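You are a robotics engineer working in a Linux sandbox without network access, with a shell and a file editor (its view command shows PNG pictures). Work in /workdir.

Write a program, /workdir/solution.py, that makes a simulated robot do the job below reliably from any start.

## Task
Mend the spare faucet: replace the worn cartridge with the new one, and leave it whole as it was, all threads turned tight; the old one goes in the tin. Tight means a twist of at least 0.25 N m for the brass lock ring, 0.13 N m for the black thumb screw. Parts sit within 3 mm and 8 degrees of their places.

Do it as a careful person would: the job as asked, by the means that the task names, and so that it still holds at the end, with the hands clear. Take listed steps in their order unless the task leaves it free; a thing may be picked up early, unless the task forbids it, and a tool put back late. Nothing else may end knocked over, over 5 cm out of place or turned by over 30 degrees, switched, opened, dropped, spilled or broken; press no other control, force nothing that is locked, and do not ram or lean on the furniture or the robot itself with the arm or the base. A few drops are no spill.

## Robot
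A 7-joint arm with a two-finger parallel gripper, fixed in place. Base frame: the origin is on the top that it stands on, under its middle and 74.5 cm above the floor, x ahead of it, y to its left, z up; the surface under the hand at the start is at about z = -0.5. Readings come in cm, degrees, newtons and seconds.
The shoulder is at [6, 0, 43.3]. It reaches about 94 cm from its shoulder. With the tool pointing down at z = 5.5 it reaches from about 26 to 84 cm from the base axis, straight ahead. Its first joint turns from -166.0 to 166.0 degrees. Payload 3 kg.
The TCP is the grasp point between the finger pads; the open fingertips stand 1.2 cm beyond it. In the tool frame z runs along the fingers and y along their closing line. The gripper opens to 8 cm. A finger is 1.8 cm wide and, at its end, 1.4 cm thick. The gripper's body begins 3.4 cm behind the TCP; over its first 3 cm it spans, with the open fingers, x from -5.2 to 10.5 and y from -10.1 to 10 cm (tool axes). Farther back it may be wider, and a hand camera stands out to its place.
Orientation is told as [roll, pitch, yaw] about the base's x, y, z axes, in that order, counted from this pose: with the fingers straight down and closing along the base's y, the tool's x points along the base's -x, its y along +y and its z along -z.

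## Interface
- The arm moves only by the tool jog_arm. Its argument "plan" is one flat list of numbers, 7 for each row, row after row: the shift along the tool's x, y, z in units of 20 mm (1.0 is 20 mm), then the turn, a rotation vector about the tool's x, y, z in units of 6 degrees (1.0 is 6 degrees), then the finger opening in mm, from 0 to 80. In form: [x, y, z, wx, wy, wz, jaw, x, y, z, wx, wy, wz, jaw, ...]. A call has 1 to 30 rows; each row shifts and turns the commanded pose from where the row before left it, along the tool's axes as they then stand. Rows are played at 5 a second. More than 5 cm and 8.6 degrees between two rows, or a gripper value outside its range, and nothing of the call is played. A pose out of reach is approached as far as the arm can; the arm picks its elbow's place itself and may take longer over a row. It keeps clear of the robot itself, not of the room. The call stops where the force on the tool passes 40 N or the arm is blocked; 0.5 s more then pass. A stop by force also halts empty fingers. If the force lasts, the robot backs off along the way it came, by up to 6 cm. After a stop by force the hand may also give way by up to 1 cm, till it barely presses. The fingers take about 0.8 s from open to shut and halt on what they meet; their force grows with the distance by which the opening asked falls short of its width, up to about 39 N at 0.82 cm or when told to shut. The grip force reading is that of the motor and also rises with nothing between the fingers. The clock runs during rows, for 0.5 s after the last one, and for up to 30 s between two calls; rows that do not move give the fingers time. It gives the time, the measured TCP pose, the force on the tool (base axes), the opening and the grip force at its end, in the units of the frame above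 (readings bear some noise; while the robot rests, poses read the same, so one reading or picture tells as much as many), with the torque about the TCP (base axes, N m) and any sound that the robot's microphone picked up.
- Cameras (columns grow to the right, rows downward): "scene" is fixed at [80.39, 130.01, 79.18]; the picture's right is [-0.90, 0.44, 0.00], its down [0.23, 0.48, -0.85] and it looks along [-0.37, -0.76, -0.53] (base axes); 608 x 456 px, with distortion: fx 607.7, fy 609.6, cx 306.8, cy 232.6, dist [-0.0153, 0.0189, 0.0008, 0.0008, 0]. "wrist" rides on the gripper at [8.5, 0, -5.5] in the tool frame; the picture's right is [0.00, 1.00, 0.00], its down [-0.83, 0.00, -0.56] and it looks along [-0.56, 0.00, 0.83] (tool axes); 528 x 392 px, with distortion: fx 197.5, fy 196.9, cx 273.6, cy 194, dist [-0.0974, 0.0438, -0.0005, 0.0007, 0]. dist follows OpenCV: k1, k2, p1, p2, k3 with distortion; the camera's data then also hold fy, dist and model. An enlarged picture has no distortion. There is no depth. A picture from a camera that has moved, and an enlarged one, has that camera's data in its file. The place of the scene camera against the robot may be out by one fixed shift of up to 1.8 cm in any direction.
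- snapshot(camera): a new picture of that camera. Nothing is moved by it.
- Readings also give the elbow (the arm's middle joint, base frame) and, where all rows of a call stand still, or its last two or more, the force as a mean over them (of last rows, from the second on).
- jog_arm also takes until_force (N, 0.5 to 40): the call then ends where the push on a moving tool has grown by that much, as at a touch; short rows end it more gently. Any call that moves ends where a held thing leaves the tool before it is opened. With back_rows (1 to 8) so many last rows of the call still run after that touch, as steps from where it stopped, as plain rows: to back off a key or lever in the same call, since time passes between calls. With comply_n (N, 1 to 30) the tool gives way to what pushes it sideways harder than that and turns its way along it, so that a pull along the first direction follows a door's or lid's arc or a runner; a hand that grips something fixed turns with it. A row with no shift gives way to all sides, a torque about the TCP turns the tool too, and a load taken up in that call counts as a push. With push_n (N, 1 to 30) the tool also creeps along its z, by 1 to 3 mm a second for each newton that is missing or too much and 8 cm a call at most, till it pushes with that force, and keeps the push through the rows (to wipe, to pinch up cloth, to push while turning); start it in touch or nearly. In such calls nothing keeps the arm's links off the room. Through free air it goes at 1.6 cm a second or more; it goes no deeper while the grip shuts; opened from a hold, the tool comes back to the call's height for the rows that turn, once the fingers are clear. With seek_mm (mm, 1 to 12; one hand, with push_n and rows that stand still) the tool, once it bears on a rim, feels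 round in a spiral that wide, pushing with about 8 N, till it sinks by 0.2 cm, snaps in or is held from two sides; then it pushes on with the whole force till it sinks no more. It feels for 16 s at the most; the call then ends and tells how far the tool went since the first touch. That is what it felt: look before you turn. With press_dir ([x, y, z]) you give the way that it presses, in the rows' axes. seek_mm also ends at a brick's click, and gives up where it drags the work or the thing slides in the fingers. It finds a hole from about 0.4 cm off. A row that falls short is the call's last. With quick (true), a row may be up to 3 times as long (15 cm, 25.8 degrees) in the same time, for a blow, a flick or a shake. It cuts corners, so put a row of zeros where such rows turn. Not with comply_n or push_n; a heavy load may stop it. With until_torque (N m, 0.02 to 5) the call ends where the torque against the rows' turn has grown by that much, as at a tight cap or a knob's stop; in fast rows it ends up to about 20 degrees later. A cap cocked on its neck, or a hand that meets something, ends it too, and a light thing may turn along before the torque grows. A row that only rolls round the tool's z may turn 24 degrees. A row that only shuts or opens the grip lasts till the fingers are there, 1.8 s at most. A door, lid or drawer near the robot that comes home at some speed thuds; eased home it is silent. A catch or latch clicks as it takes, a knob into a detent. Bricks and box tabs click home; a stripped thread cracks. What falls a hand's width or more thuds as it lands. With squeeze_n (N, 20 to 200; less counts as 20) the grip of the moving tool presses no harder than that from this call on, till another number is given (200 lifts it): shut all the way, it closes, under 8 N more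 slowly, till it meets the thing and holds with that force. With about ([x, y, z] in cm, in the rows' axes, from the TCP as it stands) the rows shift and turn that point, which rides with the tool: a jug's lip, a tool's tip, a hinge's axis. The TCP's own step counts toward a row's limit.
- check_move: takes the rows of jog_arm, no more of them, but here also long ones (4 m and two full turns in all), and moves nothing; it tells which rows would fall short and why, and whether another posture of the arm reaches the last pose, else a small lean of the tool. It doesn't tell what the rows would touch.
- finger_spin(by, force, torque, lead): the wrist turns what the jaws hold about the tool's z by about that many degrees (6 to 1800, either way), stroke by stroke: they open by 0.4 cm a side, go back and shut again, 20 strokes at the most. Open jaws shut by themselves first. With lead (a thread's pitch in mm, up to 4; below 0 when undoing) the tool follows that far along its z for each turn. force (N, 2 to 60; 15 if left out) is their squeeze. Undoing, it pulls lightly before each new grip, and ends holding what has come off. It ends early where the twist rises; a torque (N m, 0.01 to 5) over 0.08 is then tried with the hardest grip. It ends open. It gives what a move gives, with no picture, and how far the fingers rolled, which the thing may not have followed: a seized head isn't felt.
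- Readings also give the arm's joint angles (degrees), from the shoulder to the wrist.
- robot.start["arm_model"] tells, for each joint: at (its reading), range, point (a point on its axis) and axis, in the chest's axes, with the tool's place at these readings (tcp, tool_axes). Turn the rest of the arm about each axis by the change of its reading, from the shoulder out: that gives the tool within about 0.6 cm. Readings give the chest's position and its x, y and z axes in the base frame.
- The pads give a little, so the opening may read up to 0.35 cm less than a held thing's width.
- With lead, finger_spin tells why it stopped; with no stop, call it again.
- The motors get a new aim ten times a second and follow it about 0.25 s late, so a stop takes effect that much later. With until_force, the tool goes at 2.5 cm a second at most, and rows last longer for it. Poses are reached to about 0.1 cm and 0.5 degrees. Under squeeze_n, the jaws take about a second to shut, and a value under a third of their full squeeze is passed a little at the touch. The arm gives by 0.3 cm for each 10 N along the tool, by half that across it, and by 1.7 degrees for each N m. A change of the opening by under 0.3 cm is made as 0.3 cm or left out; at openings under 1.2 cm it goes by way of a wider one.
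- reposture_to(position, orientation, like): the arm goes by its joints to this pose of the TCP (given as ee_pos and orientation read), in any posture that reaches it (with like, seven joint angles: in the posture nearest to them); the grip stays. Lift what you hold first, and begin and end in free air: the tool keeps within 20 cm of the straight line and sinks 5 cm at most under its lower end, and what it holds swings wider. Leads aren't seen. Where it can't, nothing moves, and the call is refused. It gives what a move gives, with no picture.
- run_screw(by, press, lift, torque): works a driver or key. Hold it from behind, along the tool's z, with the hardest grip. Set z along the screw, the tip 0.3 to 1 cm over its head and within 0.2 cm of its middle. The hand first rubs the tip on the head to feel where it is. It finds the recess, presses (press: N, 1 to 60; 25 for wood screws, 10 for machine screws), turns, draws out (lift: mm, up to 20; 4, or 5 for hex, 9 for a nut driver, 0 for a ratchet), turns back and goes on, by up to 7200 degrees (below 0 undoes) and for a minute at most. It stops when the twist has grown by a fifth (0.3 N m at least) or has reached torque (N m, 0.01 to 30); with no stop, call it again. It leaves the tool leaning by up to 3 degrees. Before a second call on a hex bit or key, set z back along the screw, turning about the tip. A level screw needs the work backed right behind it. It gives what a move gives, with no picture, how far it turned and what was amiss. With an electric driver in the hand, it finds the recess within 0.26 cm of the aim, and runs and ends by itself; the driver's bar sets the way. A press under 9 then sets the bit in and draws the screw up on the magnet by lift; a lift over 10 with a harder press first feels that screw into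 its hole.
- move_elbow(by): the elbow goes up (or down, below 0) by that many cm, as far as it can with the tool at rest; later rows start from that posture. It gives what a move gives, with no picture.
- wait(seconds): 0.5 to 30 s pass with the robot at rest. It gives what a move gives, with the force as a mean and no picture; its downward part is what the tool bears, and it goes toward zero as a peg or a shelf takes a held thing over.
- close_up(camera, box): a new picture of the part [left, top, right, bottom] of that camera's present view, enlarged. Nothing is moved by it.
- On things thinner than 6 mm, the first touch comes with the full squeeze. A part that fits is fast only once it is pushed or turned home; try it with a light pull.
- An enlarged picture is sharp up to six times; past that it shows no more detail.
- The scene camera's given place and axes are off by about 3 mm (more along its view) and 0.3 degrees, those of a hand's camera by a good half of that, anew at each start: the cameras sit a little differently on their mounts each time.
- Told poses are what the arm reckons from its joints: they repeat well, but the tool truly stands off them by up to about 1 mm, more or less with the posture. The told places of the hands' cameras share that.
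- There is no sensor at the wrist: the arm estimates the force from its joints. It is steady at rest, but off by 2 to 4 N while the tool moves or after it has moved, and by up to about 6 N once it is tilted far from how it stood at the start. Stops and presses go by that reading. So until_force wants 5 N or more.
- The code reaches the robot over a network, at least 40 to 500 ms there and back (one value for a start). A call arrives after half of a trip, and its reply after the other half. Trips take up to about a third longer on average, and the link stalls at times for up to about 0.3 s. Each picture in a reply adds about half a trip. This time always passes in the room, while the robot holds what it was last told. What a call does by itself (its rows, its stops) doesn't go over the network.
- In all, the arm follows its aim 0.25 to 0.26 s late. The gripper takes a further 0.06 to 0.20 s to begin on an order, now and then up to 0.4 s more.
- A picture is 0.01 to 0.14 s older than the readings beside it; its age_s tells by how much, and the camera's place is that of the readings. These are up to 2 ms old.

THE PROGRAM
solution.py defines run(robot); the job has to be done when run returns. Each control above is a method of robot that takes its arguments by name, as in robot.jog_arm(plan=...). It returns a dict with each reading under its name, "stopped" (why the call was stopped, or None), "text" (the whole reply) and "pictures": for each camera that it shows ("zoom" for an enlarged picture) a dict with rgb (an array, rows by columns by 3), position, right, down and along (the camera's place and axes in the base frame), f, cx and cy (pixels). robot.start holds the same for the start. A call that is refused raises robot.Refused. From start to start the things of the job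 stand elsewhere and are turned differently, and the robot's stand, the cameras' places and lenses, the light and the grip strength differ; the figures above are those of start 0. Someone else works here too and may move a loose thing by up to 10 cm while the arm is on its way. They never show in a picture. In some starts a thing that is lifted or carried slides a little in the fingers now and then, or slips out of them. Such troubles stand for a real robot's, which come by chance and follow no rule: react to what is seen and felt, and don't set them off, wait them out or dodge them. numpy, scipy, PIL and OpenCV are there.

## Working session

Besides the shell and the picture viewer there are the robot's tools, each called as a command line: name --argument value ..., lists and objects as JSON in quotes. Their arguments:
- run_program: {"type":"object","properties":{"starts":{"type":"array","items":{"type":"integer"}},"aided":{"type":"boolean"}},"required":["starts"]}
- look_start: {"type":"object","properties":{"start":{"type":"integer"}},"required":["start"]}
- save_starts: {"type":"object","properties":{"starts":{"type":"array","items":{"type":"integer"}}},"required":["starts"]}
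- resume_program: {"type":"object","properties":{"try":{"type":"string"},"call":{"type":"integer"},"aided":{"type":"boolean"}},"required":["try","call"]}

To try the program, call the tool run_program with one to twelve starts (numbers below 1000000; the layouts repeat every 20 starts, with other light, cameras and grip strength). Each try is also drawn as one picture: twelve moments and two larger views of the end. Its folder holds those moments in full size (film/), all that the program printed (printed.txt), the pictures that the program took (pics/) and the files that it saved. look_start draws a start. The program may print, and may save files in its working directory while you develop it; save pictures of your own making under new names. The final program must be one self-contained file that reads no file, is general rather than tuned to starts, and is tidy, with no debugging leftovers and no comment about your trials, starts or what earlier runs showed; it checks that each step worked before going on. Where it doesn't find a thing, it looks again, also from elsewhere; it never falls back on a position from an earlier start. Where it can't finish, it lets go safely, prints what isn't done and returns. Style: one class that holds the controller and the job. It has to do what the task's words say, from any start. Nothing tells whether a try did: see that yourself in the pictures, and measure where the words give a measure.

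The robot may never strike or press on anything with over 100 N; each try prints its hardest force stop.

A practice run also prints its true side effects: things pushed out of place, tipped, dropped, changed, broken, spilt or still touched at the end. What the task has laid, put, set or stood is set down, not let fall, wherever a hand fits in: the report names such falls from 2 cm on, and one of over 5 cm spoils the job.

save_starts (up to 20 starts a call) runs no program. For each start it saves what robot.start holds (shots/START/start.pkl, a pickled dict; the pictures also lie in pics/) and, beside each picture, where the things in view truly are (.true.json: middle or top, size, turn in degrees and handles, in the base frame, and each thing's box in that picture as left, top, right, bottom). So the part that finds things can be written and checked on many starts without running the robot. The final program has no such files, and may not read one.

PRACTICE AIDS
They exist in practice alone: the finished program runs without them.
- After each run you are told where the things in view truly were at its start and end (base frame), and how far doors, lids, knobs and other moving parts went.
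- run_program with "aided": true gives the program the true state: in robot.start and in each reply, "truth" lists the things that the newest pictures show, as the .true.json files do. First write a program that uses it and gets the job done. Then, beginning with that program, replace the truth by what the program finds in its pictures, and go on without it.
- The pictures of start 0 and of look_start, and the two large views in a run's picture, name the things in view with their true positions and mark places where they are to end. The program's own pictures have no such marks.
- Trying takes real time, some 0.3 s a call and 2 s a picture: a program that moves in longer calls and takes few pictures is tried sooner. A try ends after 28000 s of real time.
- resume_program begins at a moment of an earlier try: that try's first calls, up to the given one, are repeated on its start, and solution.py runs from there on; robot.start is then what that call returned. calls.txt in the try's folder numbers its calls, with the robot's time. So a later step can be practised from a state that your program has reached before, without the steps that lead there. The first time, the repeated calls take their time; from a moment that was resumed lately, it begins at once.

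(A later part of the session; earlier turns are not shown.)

```bash
cd /workdir && sed -n 900,1400p dev/main.py
```

```text
        def mount_error(by):
            return inv(self.mount) @ shift(*by[6:8]) @ self.mount @ turn(*by[8:11])

        def place(view, by):
            return view.camera @ inv(view.camera @ mount_error(by)) @ rough @ nudge(by) @ scaling(scale + by[11])

        slack = np.array([1, 1, 1, 0.1, 0.1, 3, 0.3, 0.3, 0.3, 0.3, 0.3, 0.05])
        by = polish(sights, place, np.r_[np.zeros(6), x, y, np.zeros(4)], slack, (5, 4, 3, 2, 2) + (1.5,) * 6)
        if min(match(view, self.shape('faucet'), place(view, by)) for view, _ in sights) < FAIR_MATCH:
            raise RuntimeError('the views of the faucet disagree')
        self.mount_error = self.mount_error @ mount_error(by)
        self.settle(rough[2, 3] + by[2], self.scale * (scale + by[11]))
        self.note('faucet', 'room', rough @ shift(*by[:3]) @ turn(z=by[5]))
        # Views cannot tell the faucet's height from the camera's own; a touch on the lever does.
        offset = self.press('lever')
        self.mount_error = inv(self.mount) @ shift(z=-offset) @ self.mount @ self.mount_error
        self.settle(self.floor + offset, self.scale)

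    def settle(self, floor, scale):
        """Adopt a new height of the board and a new size of the parts."""
        if abs(floor - self.floor) > 2 or abs(scale - 1) > 0.15:
            raise RuntimeError('the measures of the faucet disagree')
        for name, (carrier, relative) in self.places.items():
            relative[2, 3] += PARTS[name].seat * (scale - self.scale) if carrier in self.places else floor - self.floor
        self.floor = self.board[2, 3] = floor
        self.scale = scale
        self.solids.update(faucet_solids(scale))

    def survey(self):
        self.find_board()
        for name in ('faucet', 'tin', 'new'):
            self.note(name, 'lost', self.board)
        self.find('faucet')
        if (inv(self.board) @ self.pose('faucet'))[0, 0] < 0:
            self.board = self.board @ turn(z=180)
        leaflet = self.board @ shift(-self.board_size[0] - 1.8) @ turn(y=-29)
        self.furniture = STAND + moved([box(-10, 0, -40, 40, -5, 32)], leaflet)
        self.calibrate()
        self.find('tin')
        self.find('new')
        # With the lever's height known by touch, a touch on the board settles the size of things.
        spots, costs = self.free_spots([[0, 0, 0]])
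        offset = self.touch(spots @ shift(z=TIP) @ FINGERS_DOWN, costs, 8)
        self.settle(self.floor + offset, self.scale - offset / (PARTS['lever'].seat + PARTS['lever'].top))

    # ------------------------------------------------------------ handling

    def recover(self, name):
        """Find a part, or what carries it, if that is lost."""
        if 'lost' in self.chain(name):
            self.find(self.chain(name)[-2])

    def reach(self, name, goals, costs, lift):
        """Hover over one of some tool poses, given in a thing's frame, and see it there; tell which."""
        for _ in range(5):
            base, expected = self.chain(name)[-2], self.pose(name)
            chosen = self.approach([expected @ goal for goal in goals], costs, lift, base)
            if not self.see_standing(base):
                self.find(base)
            elif spacing(expected, self.pose(name)) < 0.6 and norm(rotvec(inv(expected) @ self.pose(name))) < 12:
                return chosen
        raise RuntimeError(f'the {name} part cannot be made out from nearby')

    def grip(self, goal, width, squeeze=200):
        """Bring the open fingers round a part of some width and close them on it."""
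        if spacing(self.aim, goal) < 1:
            self.go(shift(z=max(self.aim[2, 3] - goal[2, 3], 0)) @ goal)
        if not self.go(goal, 2.5, 8) and self.tool[2, 3] > goal[2, 3] + 0.3:
            raise RuntimeError('the fingers met something on their way to a part')
        self.fingers(0, squeeze)
        if abs(self.state['width'] - width) > 0.25:
            raise RuntimeError('the fingers missed a part')

    def let_go(self):
        self.fingers(self.state['width'] + PLAY)

    def back_off(self, by, speed, target=None):
        """Move up, straight or along the fingers, whichever leaves more room."""
        self.go(self.roomiest([shift(z=by) @ self.aim, self.aim @ shift(z=-by)], target), speed)

    def release(self, carrier, pose):
        """Ease the push on the held part, let go of it and lift the hand away."""
        name = self.held()
        self.note(name, carrier, pose)
        self.rise(self.tool[2, 3] - self.aim[2, 3])
        self.let_go()
        self.back_off(4.5, 8, self.chain(name)[-2])

    def touch(self, goals, costs, force):
        """Push down with the fingertips at the best of some tool poses; tell how far above it they stop."""
        goal = goals[self.approach(goals, costs, 4.5, 'faucet')]
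        if self.steer(shift(z=1.2) @ goal, 2.5, 8):
            self.steer(shift(z=-1.8) @ goal, 0.8, force)
        height = self.tool[2, 3] - goal[2, 3]
        self.go(shift(z=max(height, 0) + 4.5) @ goal)
        return height

    def press(self, name, wrist=0):
        """Press on a fitted part; tell how far above its seat it stands."""
        part = PARTS[name]
        goals = [self.seat(name) @ turn(z=yaw) @ shift(z=part.top * self.scale + TIP) @ FINGERS_DOWN
                 for yaw in range(0, 360, part.grips)]
        self.fingers(part.straddle * self.scale)
        return self.touch(goals, [abs(wrist_turn(goal) - wrist) / 10 for goal in goals], part.push)

    def pick(self, name, goals, costs, width):
        """Grip a part with the best of some grasps and lift it clear."""
        self.fingers(width + PLAY)
        chosen = self.reach(name, goals, costs, 5 if 'faucet' in self.chain(name) else 3.5)
        carrier, pose, fitted = self.places[name][0], self.pose(name), 'faucet' in self.chain(name)
        self.grip(pose @ goals[chosen], width)
        self.note(name, 'hand')
        self.places[name][1][1, 3] = inv(goals[chosen])[1, 3]
        if not fitted:
            self.back_off(1.8, 3)
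        elif not (self.rise(0.8, 0.5, 14 if name in FASTENERS else 32)
                  and self.rise(max(PARTS[name].clear - self.height(name), 0), 1.5, 32)
                  and self.state['contact_force'][2] > -9):
            self.go(pose @ goals[chosen], 1.5, 10)
            self.release(carrier, pose)
            self.threaded.add(FASTENERS.get(name, name))
            raise RuntimeError(f'the {name} part does not come off')
        if self.chain('screw')[1] == name:
            self.note('screw', name, self.seat('screw'))
        self.see_held()

    def lift(self, name):
        """Pick a part up from its top, or else in any way."""
        try:
            self.pick(name, *top_grasps(name, self.scale))
        except LookupError:
            ground = apply(self.pose(name), skin(self.solids[name]))[:, 2].min()
            self.pick(name, *spare_grasps(name, self.scale, self.pose(name), ground))

    def neighbour(self, name):
        """The loose part that lies nearest to another."""
        gaps = {other: distance(apply(inv(self.pose(other)) @ self.pose(name), skin(self.solids[name])),
                                self.solids[other]) for other in PARTS
                if other != name and self.places[other][0] == 'room' and not self.in_tin(self.pose(other)[:2, 3])}
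        if min(gaps.values(), default=np.inf) > 6:
            raise LookupError(f'the hand cannot get at the {name} part')
        return min(gaps, key=gaps.get)

    def take(self, name):
        """Get a part into a grip from its top, making room round it and righting it on the board if need be."""
        if self.setbacks > 1:
            self.find(name)
        for _ in range(7):
            if FASTENERS.get(name) in self.threaded:
                self.unscrew(FASTENERS[name])
            try:
                self.lift(name)
            except LookupError:
                self.lift(self.neighbour(name))
            if self.held() == name and tilt(FINGERS_DOWN @ self.places[name][1]) < (55 if name == 'screw' else 35):
                return
            self.park()
        raise RuntimeError(f'the {name} part cannot be gripped from its top')

    def set_down(self, spots, costs, lift, target=None):
        """Set the held part on the best of some spots."""
        name = self.held()
        spot = spots[self.approach([spot @ inv(self.places[name][1]) for spot in spots], costs, lift, target)]
        self.see_held()
        if target == 'tin' and not (self.see_tin() and self.in_tin(spot[:2, 3])):
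            raise RuntimeError('the tin is not where it was')
        goal = spot @ inv(self.places[name][1])
        self.go(shift(z=lift) @ goal)
        self.go(shift(z=0.6) @ goal, 2.5, 6)
        self.go(shift(z=-1.4) @ goal, 0.8, 6)
        if self.tool[2, 3] > goal[2, 3] + 0.9:
            raise RuntimeError(f'something lies under the {name} part')
        self.release('room', shift(*(self.pose(name) - spot)[:2, 3]) @ spot)
        if tilt(spot) > 1 or not self.see_standing(name):
            self.find(name)

    def free_spots(self, extent):
        """Poses on the board with room for something that spans some points, and their costs."""
        things = skin(self.shape('room'), 9)
        tall = things[things[:, 2] > self.floor + 4.5]
        green = ndimage.uniform_filter(1.0 * chart(self.look(), self.floor)[GREEN], 12)
        wide, long = self.board_size - 5
        spots, costs = [], []
        for x, y, yaw in product(np.arange(wide, 3 - wide, -2), np.arange(-long, long, 2), range(0, 360, 45)):
            spot = self.board @ shift(x, y) @ turn(z=yaw)
            points = apply(spot, np.array(extent))[:, :2]
            room, elbow_room = (norm(points[:, None] - others[:, :2], axis=-1).min() for others in (things, tall))
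            if room > 5 and 29 < radius(spot) < 72 and self.on_board(points, 3).all():
                spots.append(spot)
                costs.append(max(0, 7 - room) + max(0, 12 - elbow_room) / 2 + max(0, 4 - x) / 2 - green[cell(spot)]
                             + max(0, abs(radius(spot) - 50) - 17) / 2 + spacing(spot, self.tool) / 20)
        return np.reshape(spots, (-1, 4, 4)), np.array(costs)

    def park(self):
        """Leave the held part on a roomy place, as upright as its grip allows, where the hand can come at its top."""
        name = self.held()
        spots, costs = self.free_spots([[x, 0, 0] for x in ((-3.3, 0.7, 4.2) if name == 'lever' else (0,))])
        way = turn(z=np.degrees(np.arctan2(*self.places[name][1][2, 1::-1])))
        regrasps = spots @ shift(z=2) @ way @ turn(y=48) @ FINGERS_DOWN
        for angle in TILTS[name]:
            if angle in (90, 180):
                costs = costs + [min(strain(goal), 50) for goal in regrasps] + 50 * (self.clearance(regrasps) < 0.6)
            with suppress(LookupError):
                return self.set_down(spots @ resting(self.solids[name], way @ turn(y=angle) @ inv(way)), costs, 1.5)
        raise LookupError(f'there is no place for the {name} part')

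    def insert(self, name):
        """Lower the held part onto its seat, feeling for the way in where it lands on a rim."""
        part = PARTS[name]
        seats = [shift(z=part.seat * self.scale) @ turn(z=yaw) for yaw in range(0, 360, part.seats)]
        for _ in range(3):
            goals = [seat @ inv(self.places[name][1]) for seat in seats]
            seat = seats[self.reach(part.carrier, goals, np.zeros(len(seats)), part.clear)]
            for height in (part.clear - 0.3, part.entry + 0.5):
                if not self.see_held():
                    raise RuntimeError(f'the {name} part sits askew in the fingers')
                goal = self.pose(part.carrier) @ seat @ inv(self.places[name][1])
                self.steer(shift(z=height) @ goal, 2.0, 8)
            self.steer(shift(z=part.entry + 0.25) @ goal, 0.8, 6)
            self.steer(shift(z=-0.6) @ goal, 0.8, 6)
            if self.height(name) > (part.entry - 0.15 if name == 'new' else 0.75):
                self.play([self.aim] * 3, push_n=6, seek_mm=3, press_dir=(-self.aim[2, :3]).tolist())
            if name == 'new':
                self.rise(-self.height(name) - 1, 0.8, part.push)
            if self.height(name) < 0.9:
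                return self.release(part.carrier, self.seat(name))
            self.rise(part.clear - self.height(name), 1.5, 32)
        raise RuntimeError(f'the {name} part does not go on')

    # ------------------------------------------------------------ threads

    def grip_thread(self, name, height, wrist, squeeze):
        """Swing the open fingers round a threaded part, some height above its seat, and grip it."""
        goal = over(self.seat(name), PARTS[name].tips * self.scale + TIP + height, wrist)
        self.roll(wrist_turn(self.aim) - wrist, 110)
        self.grip(goal, PARTS[name].width * self.scale, squeeze)

    def hover_thread(self, name, wrist):
        self.fingers(PARTS[name].width * self.scale + PLAY)
        goal = over(self.seat(name), PARTS[name].tips * self.scale + TIP, wrist)
        self.reach('faucet', [inv(self.pose('faucet')) @ goal @ turn(z=yaw) for yaw in (0, 120, 240)], [0, 5, 5], 5)

    def unscrew(self, name):
        """Turn a part until it lifts freely, and leave it resting on its thread."""
        thread = THREADS[name]
        self.hover_thread(name, -110)
        self.grip_thread(name, 0, -110, 200)
        self.roll(-45, 25)
        self.let_go()
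        for stroke in range(14):
            self.grip_thread(name, thread.pitch * min(stroke * 220 / 360, thread.turns), -110, 20)
            free = self.roll(-220, until_torque=RUNNING_TWIST)
            loose = (stroke > 2 or not free) and self.rise(0.6, 0.6, 7)
            if loose:
                self.rise(-0.5, 1.0)
            self.let_go()
            if loose:
                self.note(name, PARTS[name].carrier, shift(z=thread.pitch * thread.turns) @ self.seat(name))
                self.threaded.remove(name)
                return self.rise(5)
        raise RuntimeError(f'the {name} does not come undone')

    def twist(self, limit=np.inf):
        """The torque met while rolling on in small steps, which stop at a limit."""
        readings = []
        while len(readings) < 10:
            self.roll(2.5)
            readings.append(self.state['moment'][2])
            if len(readings) > 1 and min(readings[-2:]) > limit:
                return min(readings[-2:])
        return np.mean(readings[2:])

    def tighten(self, name):
        """Run a part down its thread with a light grip, then turn it with the hardest until it resists twice."""
        thread = THREADS[name]
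        self.hover_thread(name, 110)
        turns_left = thread.turns
        for _ in range(24):
            self.grip_thread(name, thread.pitch * max(turns_left, 0), 125, 20)
            self.rise(-0.15)
            free = self.roll(190, 35, until_torque=RUNNING_TWIST)
            turns_left -= (125 - wrist_turn(self.aim)) / 360
            self.let_go()
            if (turns_left < 0 or not free) and self.feels_tight(name):
                break
        else:
            raise RuntimeError(f'the {name} does not tighten')
        self.rise(5)
        self.note(name, PARTS[name].carrier, self.seat(name))
        if self.press(name) > 0.2:
            raise RuntimeError(f'the {name} binds above its seat')

    def feels_tight(self, name):
        thread = THREADS[name]
        wrist, idle = wrist_turn(self.aim), self.twist()
        for _ in range(2):
            self.grip_thread(name, 0, wrist, 200)
            twist = self.twist(idle + thread.ample) - idle
            self.let_go()
            if twist < thread.tight:
                return False
        return True

    # ------------------------------------------------------------ the job

    def remove(self, name):
        """Take a part off the faucet and stand it on the board."""
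        self.recover(name)
        if 'faucet' in self.chain(name):
            self.take(name)
            self.park()

    def discard(self, name):
        """Stand a part in the tin."""
        self.recover(name)
        if not self.in_tin((self.pose(name) @ shift(z=3))[:2, 3]):
            if self.setbacks:
                self.find('tin')
            self.take(name)
            along = [0, *np.linspace(-1, 1, 4) * (self.tin_size[1] - 3.3)]
            spots = [self.pose('tin') @ shift(0, y, TIN_FLOOR) @ turn(z=yaw) for y in along for yaw in range(0, 360, 45)]
            costs = [spacing(spot, self.pose('tin')) + 2 * max(0, radius(spot) - 76) for spot in spots]
            self.set_down(spots, costs, 5, 'tin')
        if not self.in_tin((self.pose(name) @ shift(z=3))[:2, 3]):
            raise RuntimeError(f'the {name} part is not in the tin')

    def fit(self, name):
        """Put a part on the faucet, and press it home unless it is threaded."""
        self.recover(name)
        if name == 'screw' and 'faucet' in self.chain(name):
            if self.press(name) > -0.5:
                return
            self.find(name)
        self.take(name)
        self.insert(name)
        if name not in THREADS:
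            for wrist in (0, -90, 45):
                height = self.press(name, wrist)
                if abs(height) < 0.15:
                    return
            self.note(name, PARTS[name].carrier if height > 0 else 'lost', shift(z=height) @ self.seat(name))
            raise RuntimeError(f'the {name} part is not home')

    def get_clear(self):
        """Put down whatever is held and lift the hand away."""
        try:
            if self.held():
                name = self.held()
                on_faucet = spacing(self.pose(name), self.pose('faucet')) < 3
                self.rise(max(PARTS[name].clear - self.height(name), 0) if on_faucet else 1.5, 1.5, 32)
                self.park()
        except self.troubles:
            if self.held():
                self.rise(self.floor - self.aim[2, 3], 2.0, 6)
                self.release('lost', self.pose(self.held()))
        self.fingers(self.state['width'] + 1.5 if self.opening == 0 else self.opening)
        self.go(within_reach(shift(z=np.clip(self.floor + 24 - self.aim[2, 3], 0, 6)) @ self.aim))

    def attempt(self, step, *arguments):
        """Try a step a few times, getting clear after each setback; tell the last setback if it never works."""
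        setback = None
        for self.setbacks in range(6):
            try:
                if setback:
                    self.get_clear()
                step(*arguments)
                return None
            except self.troubles as trouble:
                setback = trouble
        return setback

    def mend(self):
        steps = [('find the faucet, the tin and the new cartridge', self.survey),
                 ('take off the thumb screw and the lever', self.remove, 'lever'),
                 ('take off the dome', self.remove, 'dome'),
                 ('take off the lock ring', self.remove, 'ring'),
                 ('put the worn cartridge in the tin', self.discard, 'worn'),
                 ('fit the new cartridge', self.fit, 'new'),
                 ('fit the lock ring', self.fit, 'ring'),
                 ('tighten the lock ring', self.tighten, 'ring'),
                 ('fit the dome', self.fit, 'dome'),
                 ('fit the lever', self.fit, 'lever'),
                 ('fit the thumb screw', self.fit, 'screw'),
                 ('tighten the thumb screw', self.tighten, 'screw')]
        setback = None
        while steps and not (setback := self.attempt(*steps[0][1:])):
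            del steps[0]
        self.attempt(self.get_clear)
        print(f'Not done ({setback}): ' + '; '.join(step[0] for step in steps) if steps else 'The faucet is mended.')


def run(robot):
    FaucetMender(robot).mend()
```

```bash
cd /workdir && cat dev/harness.py && cat dev/mk.py && cat dev/x6.py && cat dev/ed.py && cat dev/off.py && cat dev/f.sh dev/lg.sh && ls; ls runs 2>/dev/null | tail -15
```

```text
# ================================================================ DEV HARNESS
import pickle, traceback, time, base64, zlib, sys
NAMES = {'new cartridge': 'new', 'worn cartridge': 'worn', 'tap lever': 'lever', 'chrome dome': 'dome', 'black thumb screw': 'screw', 'brass lock ring': 'ring', 'spare faucet': 'faucet', 'scrap': 'tin', 'tap parts board': 'board'}
CENTRE = {'new': (0, 0, 3.55), 'worn': (0, 0, 3.55), 'lever': (3.27, 0, 1.35), 'dome': (0, 0, 1.38), 'screw': (0, 0, 1.17), 'ring': (0, 0, .85), 'faucet': (3.13, 0, 5.0), 'tin': (0, 0, .45)}
KEEP = ('aim', 'opening', 'lens', 'mount', 'mount_error', 'tints', 'floor', 'scale', 'furniture', 'board', 'board_size', 'tin_size', 'places', 'threaded')
LOG = open('log.txt', 'w'); PICS = []; LAST = {}; JOINTS = []
np.set_printoptions(suppress=True, precision=2, linewidth=200)
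_locate, _study = locate, study
def study(picture, *a):
    d = dict(picture); d['rgb'] = cv2.imencode('.jpg', picture['rgb'], [1, 95])[1]
    PICS.append(dict(pic=d, args=a[:2], tag='', camera='wrist')); v = _study(picture, *a); v.id = len(PICS) - 1; return v
_loose = locate_loose
def locate(*a):
    LAST['r'] = r = _locate(*a); return r
def locate_loose(views, n, solids, guesses, scatter):
    t0 = time.process_time(); r = _loose(views, n, solids, guesses, scatter); f = sys._getframe(1)
    j = f.f_locals['self']; ids = [v.id for v in views]
    PICS[ids[0]].update(tag=f'{n} {f.f_locals["carrier"]} {r[0]:.2f}', name=n, scatter=scatter, guesses=guesses, result=r, ids=ids)
    j.log('  hunch', ids[0], n, f.f_locals['carrier'], r[0], j.error(n, r[1]), f'{time.process_time() - t0:.1f}s')
    return r
class Proxy:
    def __init__(self, robot): self._r = robot; self.n = 0; self.start = robot.start; self.Refused = robot.Refused; self.job = None
    def __getattr__(self, k):
        f = getattr(self._r, k)
        def g(**a):
            j = self.job
            if k == 'jog_arm' and j and j.held() and getattr(j, 'drop_in', None) is not None:
                rows = np.reshape(a['plan'], (-1, 7)); j.drop_in -= len(rows) * 0.2
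                if j.drop_in < 0:
                    keep = max(1, int(len(rows) + j.drop_in / 0.2)); rows = np.vstack([rows, np.zeros((3, 7))])[:keep + 3]; rows[keep - 1:, 6] = 10 * j.state['width'] + 4; j.drop_in = None
                    self.n += 2; f(plan=rows.ravel().tolist()); r = dict(f(plan=[0.0] * 7)); r['stopped'] = 'the held thing left the tool'; j.log('DROP', j.held(), (inv(j.board) @ shift(*r['ee_pos']))[:3, 3]); j.dropped = j.held()
                    return r
            if self.n > CONFIG.get('most', 1e9): raise Done()
            self.n += 1; r = f(**a)
            if self.job: self.job.absorb(k, a, r)
            return r
        return g
class Done(BaseException): pass
class Dev(FaucetMender):
    def log(self, *a): print(self.robot.n, f"{self.state['clock']:.0f}s", *[round(float(v), 3) if isinstance(v, (float, np.floating)) else v for v in a], file=LOG, flush=True)
    def absorb(self, k, a, r):
        if 'elbow' in r and self.board is not None: self.elbows.append(apply(inv(self.pose('faucet')), np.array([r['elbow']]))[0, 0])
        if 'joint angles' in r: JOINTS.append((self.robot.n, k, r['joint angles'], r['elbow'], r['ee_pos'], r['orientation']))
        if r.get('heard'): self.log('heard', r['heard'])
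        if k == 'check_move' and 'fall short' in r['text']: self.log('check', r['text'][:130])
        if r.get('stopped') and "row's line" not in r['stopped']: self.log('STOP', r['stopped'][:70], r.get('the tool went since the first touch', ''), r['moment'][2], r['joint angles'][6])
        if k == 'reposture_to': self.log('elbow', self.state['joint angles'][2], r['joint angles'][2], np.subtract(r['ee_pos'], self.state['ee_pos']), r['clock'] - self.state['clock'])
        for t in r.get('truth') or []:
            n = NAMES.get(t['name'])
            if n:
                t['c'] = np.array(t.get('centre', t.get('top'))); o = self.T.get(n); self.T[n] = t
                if o is not None and n in self.places and 'hand' not in self.chain(n) and norm(o['c'] - t['c']) > 0.9: self.log('!! MOVED', n, o['c'], t['c'], t.get('tilt'), 'tool', self.tool[:3, 3])
    def error(self, n, pose):
        if n not in self.T: return ''
        t = self.T[n]; e = apply(pose, np.array([CENTRE[n]]) * self.scale)[0] - t['c']; p = {'new': 90, 'worn': 90, 'tin': 180}.get(n, 360)
        tilt = np.degrees(np.arccos(np.clip(pose[2, 2], -1, 1)))
        return f"err {e} tilt {tilt:.1f}/{t.get('tilt')}" + ('' if n in ('ring', 'dome', 'screw') else f" yaw {(heading(pose) - t['yaw'] + 90 + p / 2) % p - p / 2:.1f}")
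    def yaws(self):
        T = self.T
        if all(n in T for n in ('faucet', 'lever', 'new')): f = T['faucet']['yaw']; return f"F{f:.0f} L{(T['lever']['yaw'] - f + 180) % 360 - 180:.0f}/{T['lever']['tilt']} N{(T['new']['yaw'] - f + 45) % 90 - 45:.0f}"
    def snap(self):
        d = {k: getattr(self, k) for k in KEEP}; d['lens'] = {**self.lens, 'rgb': self.lens['rgb'].shape}; d['furniture'] = self.furniture[2:]; d['tin'] = self.solids.get('tin')
        return pickle.loads(pickle.dumps(d))
    def restore(self, d):
        vars(self).update(d); self.lens = {**self.lens, 'rgb': np.zeros(self.lens['rgb'], np.uint8)}; self.furniture = STAND + self.furniture
        self.solids = faucet_solids(self.scale)
        if d['tin']: self.solids['tin'] = d['tin']
    def look(self, *a):
        v = super().look(*a); s = self.snap(); s['furniture'] = []
        PICS[-1].update(snap=s, tool=self.tool, width=self.state['width'], truth=dict(self.T), tag='wide'); return v
    def see(self, name, scatter, guesses=None, *a):
        c = self.places[name][0]; before = self.pose(name); t0 = time.process_time(); ok = super().see(name, scatter, guesses, *a); score, pose = LAST['r']
        PICS[-1].update(tag=f'{name} {c} {score:.2f}', name=name, scatter=scatter, guesses=guesses, result=(score, pose))
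        d = inv(self.tool) @ pose @ inv(before) @ self.tool
        self.log('see' if ok else 'MISS', f'#{len(PICS) - 1}', name, c, score, self.error(name, pose), f'chg {d[:3, 3]} {rotvec(d).round(1)}' if c == 'hand' else '', f'{time.process_time() - t0:.1f}s')
        return ok
    def see_tin(self):
        ok = super().see_tin(); self.log('tin', f'#{len(PICS) - 1}', ok, ok and (self.error('tin', self.pose('tin')), self.tin_size * 2), self.T.get('tin', {}).get('size')); return ok
    def find_board(self):
        super().find_board(); t = self.T.get('board', {}); self.log('board', self.board[:2, 3], heading(self.board), self.board_size * 2, t.get('c'), t.get('yaw'), t.get('size'))
    def calibrate(self):
        super().calibrate(); self.log('CAL', self.scale, 'floor', self.floor, self.T.get('faucet', {}).get('foot_top_z'), self.error('dome', self.pose('dome')), self.mount_error[:3, 3], rotvec(self.mount_error))
    def press(self, name, *a, **k):
        h = super().press(name, *a, **k); self.log('PRESS', name, h, self.T.get(name, {}).get('tilt'), self.yaws()); return h
    def grip(self, goal, width, squeeze=200):
        name = sys._getframe(1).f_locals.get('name')
        if sys._getframe(1).f_code.co_name == 'pick': self.drop_in = CONFIG.get('drops', {}).pop(self.key, None)
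        try: super().grip(goal, width, squeeze)
        finally: self.log('grip' if sys._getframe(1).f_code.co_name == 'pick' else '  stroke', name, self.state['width'] / self.scale, self.state['grip_force'], (inv(goal) @ self.tool)[:3, 3], self.state['contact_force'], self.T.get(name, {}).get('yaw'), self.yaws())
    def pick(self, name, *a):
        super().pick(name, *a); self.log('  lifted', name, self.state['contact_force'])
    def survey(self):
        super().survey(); self.log('SURVEY', self.scale, 'floor', self.floor, self.T.get('faucet', {}).get('foot_top_z'))
    def approach(self, goals, costs, lift, target=None):
        t0 = time.process_time(); i = super().approach(goals, costs, lift, target); g = goals[i]
        if len(goals) > 3: self.log('approach', len(goals), 'wrist', round(wrist_turn(g)), 'lean', round(np.degrees(np.arccos(min(1, -g[2, 2])))), 'gap', self.clearance([g], target), 'at', (inv(self.board) @ g)[:2, 3], 'r', round(radius(g)), f'{time.process_time() - t0:.1f}s')
        return i
    def twist(self, *a):
        r = super().twist(*a); self.log('  twist', r, *a); return r
    def steer(self, goal, speed, force):
        ok = super().steer(goal, speed, force)
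        if self.held(): n = self.held(); self.log('  steer', ok, 'h', self.height(n), 'off', (self.pose(n) - self.seat(n))[:2, 3], self.state['contact_force'], 'tilt', self.T.get(n, {}).get('tilt'))
        return ok
    def release(self, carrier, pose):
        n = self.held(); self.log('release', n, carrier, 'dz', self.pose(n)[2, 3] - pose[2, 3], self.state['contact_force'], 'tilt', self.T.get(n, {}).get('tilt'), self.yaws()); super().release(carrier, pose)
    def attempt(self, step, *a):
        key = ' '.join([step.__name__, *a])
        self.key = key
        if self.skip:
            if key != self.skip: return None
            self.skip = None
        self.log('====', key, 'elbow', self.elbows and np.array([min(self.elbows), max(self.elbows), self.elbows[-1]]).round()); self.elbows = []; abs(self.state['joint angles'][2]) > 50 and self.log('!! POSTURE', self.state['joint angles']); self.states[key] = (self.robot.n, self.snap())
        if key == CONFIG.get('stop'): raise Done()
        if key in CONFIG: CONFIG[key](self)
        def logged(*a):
            try: step(*a)
            except self.troubles as e:
                self.log('!! SETBACK', e, [f.name for f in traceback.extract_tb(e.__traceback__)][1:], self.state['joint angles']); raise
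        return super().attempt(logged, *a)
    def verdict(self):
        T = self.T
        if not all(n in T for n in PARTS): return
        f = T['faucet']; z0 = f['foot_top_z'][0]
        self.log('END', {n: (round(T[n]['foot_top_z'][0] - z0 - (PARTS[n].seat + 11.93 * (n == 'screw')) * float(self.scale), 2), T[n]['tilt']) for n in PARTS if n != 'worn'},
                 'lever yaw', T['lever']['yaw'] - f['yaw'], 'new yaw', (T['new']['yaw'] - f['yaw'] + 45) % 90 - 45, 'worn', T['worn']['c'] - T['tin']['c'], 'faucet', f['yaw'] - self.yaw0 if hasattr(self, 'yaw0') else '')
def run(robot):
    p = Proxy(robot)
    if 'resume' in CONFIG:
        j = Dev.__new__(Dev); j.robot = p; j.troubles = RuntimeError, LookupError, robot.Refused; j.setbacks, j.dice = 0, np.random.default_rng(0); j.threaded = set(); j.skip, blob = CONFIG['resume']; j.restore(pickle.loads(zlib.decompress(base64.b64decode(blob)))); j.read(robot.wait(seconds=0.5)); p.n = CONFIG['call'] + 1
    else: j = Dev(p); j.skip = None
    j.T = {}; j.elbows = []; j.states = {}; p.job = j; j.absorb('', {}, robot.start)
    if 'faucet' in j.T: j.yaw0 = j.T['faucet']['yaw']
    try: j.mend()
    except Done: pass
    except Exception: j.log('CRASH', traceback.format_exc())
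    finally:
        j.verdict(); pickle.dump(JOINTS, open('joints.pkl', 'wb')); pickle.dump(PICS, open('pics.pkl', 'wb')); pickle.dump(j.states, open('states.pkl', 'wb'))
CONFIG = {}
"""mk.py [stop=key] [resume=run:key] [extra=file]"""
import sys, pickle, zlib, base64
s = open('/workdir/dev/main.py').read() + open('/workdir/dev/harness.py').read()
for a in sys.argv[1:]:
    k, v = a.split('=', 1)
    if k == 'stop': s += f"CONFIG['stop'] = {v!r}\n"
    if k == 'extra': s += open(v).read()
    if k == 'resume':
        run, key = v.split(':'); n, d = pickle.load(open(f'/workdir/runs/{run}/states.pkl', 'rb'))[key]; print('resume at call', n)
        s += f"CONFIG['resume'] = {key!r}, {base64.b64encode(zlib.compress(pickle.dumps(d)))!r}\nCONFIG['call'] = {n}\n"
compile(s, 'solution.py', 'exec'); open('/workdir/solution.py', 'w').write(s)
rng = np.random.default_rng()
CONFIG['drops'] = {'remove lever': rng.uniform(3, 6), 'remove dome': rng.uniform(5.5, 8), 'remove ring': rng.uniform(5, 7.5), 'discard worn': rng.uniform(4.5, 7), 'fit new': rng.uniform(0.8, 4), 'fit ring': rng.uniform(0.8, 4), 'fit dome': rng.uniform(0.8, 4), 'fit lever': rng.uniform(0.8, 4)}
CONFIG['drops'] = {k: v for k, v in CONFIG['drops'].items() if rng.uniform() < 0.5}
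CONFIG['most'] = 1500
CONFIG['stop'] = 'tighten screw'
class Ed:
    def __init__(s,p='/workdir/dev/main.py'): s.p=p; s.s=open(p).read()
    def rep(s,a,b):
        assert s.s.count(a)==1,(s.s.count(a),a); s.s=s.s.replace(a,b)
    def span(s,a,b,new):
        i=s.s.index(a); j=s.s.index(b,i); s.s=s.s[:i]+new+s.s[j:]
    def save(s): compile(s.s,s.p,'exec'); open(s.p,'w').write(s.s)
import sys, pickle; sys.path.insert(0,'/workdir/dev')
from main import *
import main
np.set_printoptions(suppress=True, precision=2, linewidth=200)
class Fake:
    Refused=KeyError
    def check_move(self,plan): return {'text':''}
def job(run,key=None,snap=None):
    d=snap or pickle.load(open(f'/workdir/runs/{run}/states.pkl','rb'))[key][1]
    j=FaucetMender.__new__(FaucetMender); vars(j).update(d); j.furniture=STAND+j.furniture; j.solids=faucet_solids(j.scale)
    if d['tin']: j.solids['tin']=d['tin']
    j.tool=j.aim; j.state={'width':j.opening}; j.robot=Fake(); j.setbacks=0; j.dice=np.random.default_rng(0); return j
awk -v a=$2 -v b=$3 '$1>=a && $1<=b' runs/$1/log.txt | grep -E "${4:-grip |release|approach|SETBACK|MISS|hunch.* 0\.[4567][0-9]* err|PRESS|DROP}" | sed -E "s/'//g; s/ F-?[0-9]+ L.*//; s/ [0-9.]+s$//; s/^([0-9]+) [0-9]+s/\1/; s/  +/ /g" | cut -c1-${5:-130}
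#!/bin/bash
# lg.sh RUNGLOB PATTERN
for r in runs/$1; do echo "## ${r#runs/}"; grep -E "$2" $r/log.txt | cut -c1-${3:-150}; done
dev
m1.png
m2.png
mont.py
pics
runs
shots
solution.py
start0
041_start53
041_start54
041_start55
042_start0
042_start1
042_start16
042_start17
042_start18
042_start19
042_start2
042_start3
042_start4
042_start5
042_start6
042_start7
```

```bash
cd /workdir && cp dev/main.py solution.py && cp dev/main.py dev/main_042.py && awk 'length>120{print FILENAME": "FNR": "length}' solution.py
```

```text
solution.py: 282: 121
solution.py: 1220: 121
```

run_program --starts '[60,61,62,63,64,65,66,67,68,69,70,71]'

```text
start 60: the program ran to its end; ended at 1140 s after 720 calls; force stops 0; side effects: none; picture: runs/043_start60/film.png
truly, at the start (base frame, cm): new cartridge middle [30.3, 18.6, 4.0], turned -57.0 degrees; tap lever middle [36.9, 33.5, 13.9], turned -138.0 degrees; chrome dome middle [39.1, 31.0, 10.9], turned -138.0 degrees; black thumb screw middle [39.1, 31.0, 14.4], turned -138.0 degrees; scrap top [48.4, 51.6, 0.9], turned -138.0 degrees
truly, at the end (base frame, cm): tap lever middle [36.7, 33.4, 13.9], turned -134.0 degrees; chrome dome middle [39.1, 31.0, 10.9], turned -139.0 degrees; black thumb screw middle [39.1, 31.0, 14.4], turned -30.0 degrees; worn cartridge middle [48.3, 51.6, 4.5], turned 176.0 degrees; scrap top [48.4, 51.6, 0.9], turned -138.0 degrees; spare faucet middle [37.0, 33.4, 5.5], turned -139.0 degrees; tap parts board middle [35.6, 35.0, 0.0], turned -138.0 degrees; tap leaflet middle [51.2, 8.4, 13.4], turned -136.0 degrees; tin middle [48.4, 51.6, 1.8], turned -138.0 degrees
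The faucet is mended.

start 61: the program ran to its end; ended at 1048 s after 663 calls; force stops 0; side effects: none; picture: runs/043_start61/film.png
truly, at the start (base frame, cm): new cartridge middle [21.2, 30.7, 3.5], turned -32.0 degrees; tap lever middle [21.1, 47.2, 13.1], turned -101.0 degrees; chrome dome middle [24.3, 46.5, 10.2], turned -101.0 degrees; black thumb screw middle [24.3, 46.5, 13.7], turned 116.0 degrees; scrap top [19.2, 69.1, 0.3], turned -101.0 degrees; tap leaflet middle [46.1, 34.2, 13.0], turned -100.0 degrees; spare faucet middle [21.2, 47.1, 4.9], turned -101.0 degrees; tap parts board middle [19.0, 47.6, -0.5], turned -101.0 degrees
truly, at the end (base frame, cm): tap lever middle [21.2, 46.9, 13.1], turned -99.0 degrees; chrome dome middle [24.4, 46.3, 10.2], turned -24.0 degrees; black thumb screw middle [24.4, 46.3, 13.6], turned -98.0 degrees; worn cartridge middle [19.3, 69.0, 3.8], turned -58.0 degrees; scrap top [19.2, 69.1, 0.3], turned -101.0 degrees; spare faucet middle [21.4, 47.0, 4.9], turned -103.0 degrees; tap parts board middle [19.0, 47.6, -0.5], turned -101.0 degrees; tap leaflet middle [46.1, 34.2, 13.0], turned -100.0 degrees; tin middle [19.2, 69.1, 1.1], turned -101.0 degrees
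The faucet is mended.

start 62: the program ran to its end; ended at 1345 s after 717 calls; force stops 0; side effects: none; picture: runs/043_start62/film.png
truly, at the start (base frame, cm): new cartridge middle [51.4, 17.2, 3.8], turned 82.0 degrees; tap lever middle [54.6, 31.7, 13.1], turned -141.0 degrees; chrome dome middle [56.6, 29.2, 10.3], turned -141.0 degrees; black thumb screw middle [56.6, 29.2, 13.6], turned -141.0 degrees; scrap top [67.6, 49.6, 0.8], turned -141.0 degrees
truly, at the end (base frame, cm): tap lever middle [54.7, 31.4, 13.1], turned -140.0 degrees; chrome dome middle [56.7, 28.9, 10.3], turned -103.0 degrees; black thumb screw middle [56.7, 28.9, 13.6], turned -3.0 degrees; worn cartridge middle [66.3, 48.4, 4.2], turned -98.0 degrees; scrap top [67.6, 49.7, 0.8], turned -141.0 degrees; spare faucet middle [54.9, 31.3, 5.2], turned -143.0 degrees; tap parts board middle [53.4, 33.3, 0.0], turned -141.0 degrees; tap leaflet middle [69.7, 10.3, 13.1], turned -140.0 degrees; tin middle [67.6, 49.7, 1.8], turned -141.0 degrees
The faucet is mended.

start 63: the program ran to its end; ended at 1259 s after 695 calls; force stops 0; side effects: none; picture: runs/043_start63/film.png
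truly, at the start (base frame, cm): new cartridge middle [25.8, 16.5, 3.7], turned -78.0 degrees; tap lever middle [43.5, 32.7, 13.3], turned -141.0 degrees; chrome dome middle [45.5, 30.2, 10.4], turned -141.0 degrees; black thumb screw middle [45.5, 30.2, 13.8], turned -36.0 degrees; scrap top [55.4, 50.1, 0.7], turned -141.0 degrees; spare faucet middle [43.6, 32.6, 5.2], turned -141.0 degrees; tap leaflet middle [58.8, 7.6, 12.7], turned -131.0 degrees; tap parts board middle [42.2, 34.3, -0.2], turned -141.0 degrees; tin middle [55.4, 50.1, 1.6], turned -141.0 degrees
truly, at the end (base frame, cm): tap lever middle [43.7, 32.6, 13.3], turned -143.0 degrees; chrome dome middle [45.6, 30.0, 10.4], turned -142.0 degrees; black thumb screw middle [45.6, 30.0, 13.8], turned -4.0 degrees; worn cartridge middle [55.4, 50.3, 4.1], turned -96.0 degrees; scrap top [55.4, 50.1, 0.7], turned -141.0 degrees; spare faucet middle [43.7, 32.4, 5.2], turned -142.0 degrees; tap parts board middle [42.2, 34.4, -0.2], turned -141.0 degrees; tap leaflet middle [58.8, 7.6, 12.7], turned -131.0 degrees; tin middle [55.4, 50.1, 1.6], turned -141.0 degrees
The faucet is mended.

start 64: the program ran to its end; ended at 1415 s after 787 calls; force stops 0; side effects: none; picture: runs/043_start64/film.png
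truly, at the start (base frame, cm): new cartridge middle [32.4, 30.0, 4.1], turned -84.0 degrees; tap lever middle [42.3, 45.1, 13.4], turned -128.0 degrees; chrome dome middle [44.8, 43.1, 10.7], turned -128.0 degrees; black thumb screw middle [44.8, 43.1, 14.1], turned -108.0 degrees; scrap top [50.3, 64.8, 1.1], turned -128.0 degrees; tap leaflet middle [64.8, 29.3, 13.9], turned -129.0 degrees; spare faucet middle [42.4, 45.0, 5.6], turned -128.0 degrees; tap parts board middle [40.7, 46.3, 0.3], turned -128.0 degrees
truly, at the end (base frame, cm): tap lever middle [42.6, 45.1, 13.5], turned -131.0 degrees; chrome dome middle [44.9, 42.9, 10.7], turned -129.0 degrees; black thumb screw middle [44.9, 42.9, 14.0], turned -131.0 degrees; worn cartridge middle [49.0, 63.2, 4.6], turned -83.0 degrees; scrap top [50.3, 64.8, 1.1], turned -128.0 degrees; spare faucet middle [42.6, 44.9, 5.6], turned -129.0 degrees; tap parts board middle [40.7, 46.3, 0.3], turned -128.0 degrees; tap leaflet middle [64.8, 29.3, 13.9], turned -129.0 degrees; tin middle [50.3, 64.8, 2.0], turned -128.0 degrees
The faucet is mended.

start 65: the program ran to its end; ended at 1259 s after 750 calls; force stops 0; side effects: none; picture: runs/043_start65/film.png
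truly, at the start (base frame, cm): new cartridge middle [28.8, 1.2, 3.9], turned -175.0 degrees; tap lever middle [51.8, 4.6, 13.8], turned -176.0 degrees; chrome dome middle [52.0, 1.2, 10.9], turned -176.0 degrees; black thumb screw middle [52.0, 1.2, 14.5], turned 177.0 degrees; scrap top [71.6, 11.8, 0.6], turned -176.0 degrees; tap leaflet middle [55.1, -26.1, 13.3], turned -165.0 degrees; spare faucet middle [51.8, 4.5, 5.4], turned -176.0 degrees; tap parts board middle [51.6, 6.6, -0.2], turned -176.0 degrees
truly, at the end (base frame, cm): tap lever middle [51.9, 4.7, 13.9], turned -176.0 degrees; chrome dome middle [52.1, 1.3, 10.9], turned -177.0 degrees; black thumb screw middle [52.1, 1.3, 14.4], turned -177.0 degrees; worn cartridge middle [71.7, 11.8, 4.3], turned -135.0 degrees; scrap top [71.7, 11.8, 0.6], turned -176.0 degrees; spare faucet middle [51.9, 4.5, 5.4], turned -176.0 degrees; tap parts board middle [51.7, 6.7, -0.2], turned -176.0 degrees; tap leaflet middle [55.1, -26.1, 13.3], turned -165.0 degrees; tin middle [71.7, 11.8, 1.5], turned -176.0 degrees
The faucet is mended.

start 66: the program ran to its end; ended at 1304 s after 688 calls; force stops 0; side effects: none; picture: runs/043_start66/film.png
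truly, at the start (base frame, cm): new cartridge middle [30.3, 30.7, 3.3], turned 91.0 degrees; tap lever middle [35.4, 40.3, 12.5], turned -125.0 degrees; chrome dome middle [38.0, 38.4, 9.8], turned -125.0 degrees; black thumb screw middle [38.0, 38.4, 13.2], turned 169.0 degrees; scrap top [42.5, 60.8, 0.3], turned -125.0 degrees; tap leaflet middle [57.7, 21.1, 11.8], turned -127.0 degrees; spare faucet middle [35.6, 40.2, 4.7], turned -125.0 degrees
truly, at the end (base frame, cm): tap lever middle [35.4, 40.1, 12.6], turned -121.0 degrees; chrome dome middle [38.1, 38.5, 9.8], turned -125.0 degrees; black thumb screw middle [38.1, 38.5, 13.1], turned -104.0 degrees; worn cartridge middle [42.4, 60.8, 3.7], turned -82.0 degrees; scrap top [42.5, 60.9, 0.3], turned -125.0 degrees; spare faucet middle [35.6, 40.2, 4.7], turned -126.0 degrees; tap parts board middle [33.7, 41.5, -0.5], turned -125.0 degrees; tap leaflet middle [57.7, 21.1, 11.8], turned -127.0 degrees; tin middle [42.5, 60.9, 1.2], turned -125.0 degrees
The faucet is mended.

start 67: the program ran to its end; ended at 1090 s after 703 calls; force stops 0; side effects: none; picture: runs/043_start67/film.png
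truly, at the start (base frame, cm): new cartridge middle [42.2, 12.8, 4.3], turned 106.0 degrees; tap lever middle [50.6, 25.5, 13.9], turned -143.0 degrees; chrome dome middle [52.6, 22.9, 11.1], turned -143.0 degrees; black thumb screw middle [52.6, 22.9, 14.6], turned 8.0 degrees; scrap top [63.1, 42.0, 1.2], turned -143.0 degrees; tap leaflet middle [67.6, 2.3, 13.1], turned -155.0 degrees; spare faucet middle [50.7, 25.4, 5.8], turned -143.0 degrees; tap parts board middle [49.4, 27.1, 0.3], turned -143.0 degrees
truly, at the end (base frame, cm): tap lever middle [50.5, 25.3, 14.0], turned -140.0 degrees; chrome dome middle [52.6, 22.7, 11.1], turned -146.0 degrees; black thumb screw middle [52.6, 22.7, 14.5], turned -21.0 degrees; worn cartridge middle [62.8, 41.8, 4.7], turned -99.0 degrees; scrap top [63.1, 42.0, 1.2], turned -143.0 degrees; spare faucet middle [50.8, 25.3, 5.8], turned -145.0 degrees; tap parts board middle [49.4, 27.1, 0.3], turned -143.0 degrees; tap leaflet middle [67.6, 2.3, 13.1], turned -155.0 degrees; tin middle [63.1, 42.0, 2.0], turned -143.0 degrees
The faucet is mended.

start 68: the program ran to its end; ended at 978 s after 599 calls; force stops 0; side effects: none; picture: runs/043_start68/film.png
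truly, at the start (base frame, cm): new cartridge middle [33.9, 27.0, 4.3], turned 116.0 degrees; tap lever middle [48.2, 40.5, 14.2], turned -139.0 degrees; chrome dome middle [50.4, 38.0, 11.2], turned -139.0 degrees; black thumb screw middle [50.4, 38.0, 14.7], turned -139.0 degrees; scrap top [59.7, 58.5, 1.1], turned -139.0 degrees
truly, at the end (base frame, cm): tap lever middle [48.1, 40.4, 14.2], turned -136.0 degrees; chrome dome middle [50.4, 38.0, 11.2], turned -158.0 degrees; black thumb screw middle [50.4, 38.0, 14.7], turned -117.0 degrees; worn cartridge middle [58.1, 57.0, 4.7], turned -90.0 degrees; scrap top [59.6, 58.5, 1.1], turned -139.0 degrees; spare faucet middle [48.3, 40.4, 5.8], turned -139.0 degrees; tap parts board middle [46.8, 42.1, 0.2], turned -139.0 degrees; tap leaflet middle [65.3, 21.0, 12.9], turned -139.0 degrees; tin middle [59.6, 58.5, 2.1], turned -139.0 degrees
The faucet is mended.

start 69: the program ran to its end; ended at 1210 s after 634 calls; force stops 0; side effects: none; picture: runs/043_start69/film.png
truly, at the start (base frame, cm): new cartridge middle [28.6, -1.7, 3.9], turned 163.0 degrees; tap lever middle [46.3, 8.6, 13.2], turned -169.0 degrees; chrome dome middle [46.8, 5.5, 10.3], turned -169.0 degrees; black thumb screw middle [46.8, 5.5, 13.7], turned -169.0 degrees; scrap top [65.0, 17.8, 0.8], turned -169.0 degrees; tap leaflet middle [47.9, -19.5, 13.0], turned -172.0 degrees
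truly, at the end (base frame, cm): tap lever middle [46.1, 8.5, 13.2], turned -166.0 degrees; chrome dome middle [46.9, 5.4, 10.3], turned -171.0 degrees; black thumb screw middle [46.9, 5.4, 13.7], turned -86.0 degrees; worn cartridge middle [64.9, 17.9, 4.2], turned -125.0 degrees; scrap top [65.1, 17.9, 0.8], turned -169.0 degrees; spare faucet middle [46.4, 8.4, 5.3], turned -171.0 degrees; tap parts board middle [46.0, 10.6, 0.0], turned -169.0 degrees; tap leaflet middle [47.9, -19.5, 13.0], turned -172.0 degrees; tin middle [65.1, 17.9, 1.7], turned -169.0 degrees
The faucet is mended.

start 70: the program ran to its end; ended at 1142 s after 709 calls; force stops 0; side effects: none; picture: runs/043_start70/film.png
truly, at the start (base frame, cm): new cartridge middle [11.0, 34.8, 3.6], turned -148.0 degrees; tap lever middle [8.9, 48.4, 13.5], turned -102.0 degrees; chrome dome middle [12.3, 47.7, 10.6], turned -102.0 degrees; black thumb screw middle [12.3, 47.7, 14.2], turned -110.0 degrees; scrap top [7.5, 70.6, 0.4], turned -102.0 degrees; spare faucet middle [9.1, 48.3, 5.1], turned -102.0 degrees; tap parts board middle [6.9, 48.8, -0.5], turned -102.0 degrees
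truly, at the end (base frame, cm): tap lever middle [8.8, 48.1, 13.6], turned -98.0 degrees; chrome dome middle [12.2, 47.7, 10.6], turned -87.0 degrees; black thumb screw middle [12.2, 47.7, 14.2], turned -42.0 degrees; worn cartridge middle [7.4, 70.4, 4.0], turned -146.0 degrees; scrap top [7.5, 70.6, 0.4], turned -102.0 degrees; spare faucet middle [9.1, 48.4, 5.1], turned -102.0 degrees; tap parts board middle [6.9, 48.8, -0.5], turned -102.0 degrees; tap leaflet middle [32.7, 36.3, 12.5], turned -104.0 degrees; tin middle [7.5, 70.6, 1.3], turned -102.0 degrees
The faucet is mended.

start 71: the program ran to its end; ended at 982 s after 604 calls; force stops 0; side effects: none; picture: runs/043_start71/film.png
truly, at the start (base frame, cm): new cartridge middle [43.1, 17.2, 3.7], turned 125.0 degrees; tap lever middle [47.4, 28.9, 13.3], turned -142.0 degrees; chrome dome middle [49.4, 26.3, 10.5], turned -142.0 degrees; black thumb screw middle [49.4, 26.3, 14.0], turned -85.0 degrees; scrap top [59.9, 45.7, 0.5], turned -142.0 degrees
truly, at the end (base frame, cm): tap lever middle [47.6, 28.8, 13.4], turned -144.0 degrees; chrome dome middle [49.5, 26.1, 10.5], turned -143.0 degrees; black thumb screw middle [49.5, 26.1, 13.9], turned -109.0 degrees; worn cartridge middle [60.6, 45.8, 4.1], turned -99.0 degrees; scrap top [59.9, 45.7, 0.5], turned -142.0 degrees; spare faucet middle [47.6, 28.6, 5.2], turned -143.0 degrees; tap parts board middle [46.2, 30.5, -0.3], turned -142.0 degrees; tap leaflet middle [68.0, 4.6, 12.8], turned -140.0 degrees; tin middle [59.9, 45.7, 1.4], turned -142.0 degrees
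The faucet is mended.
```

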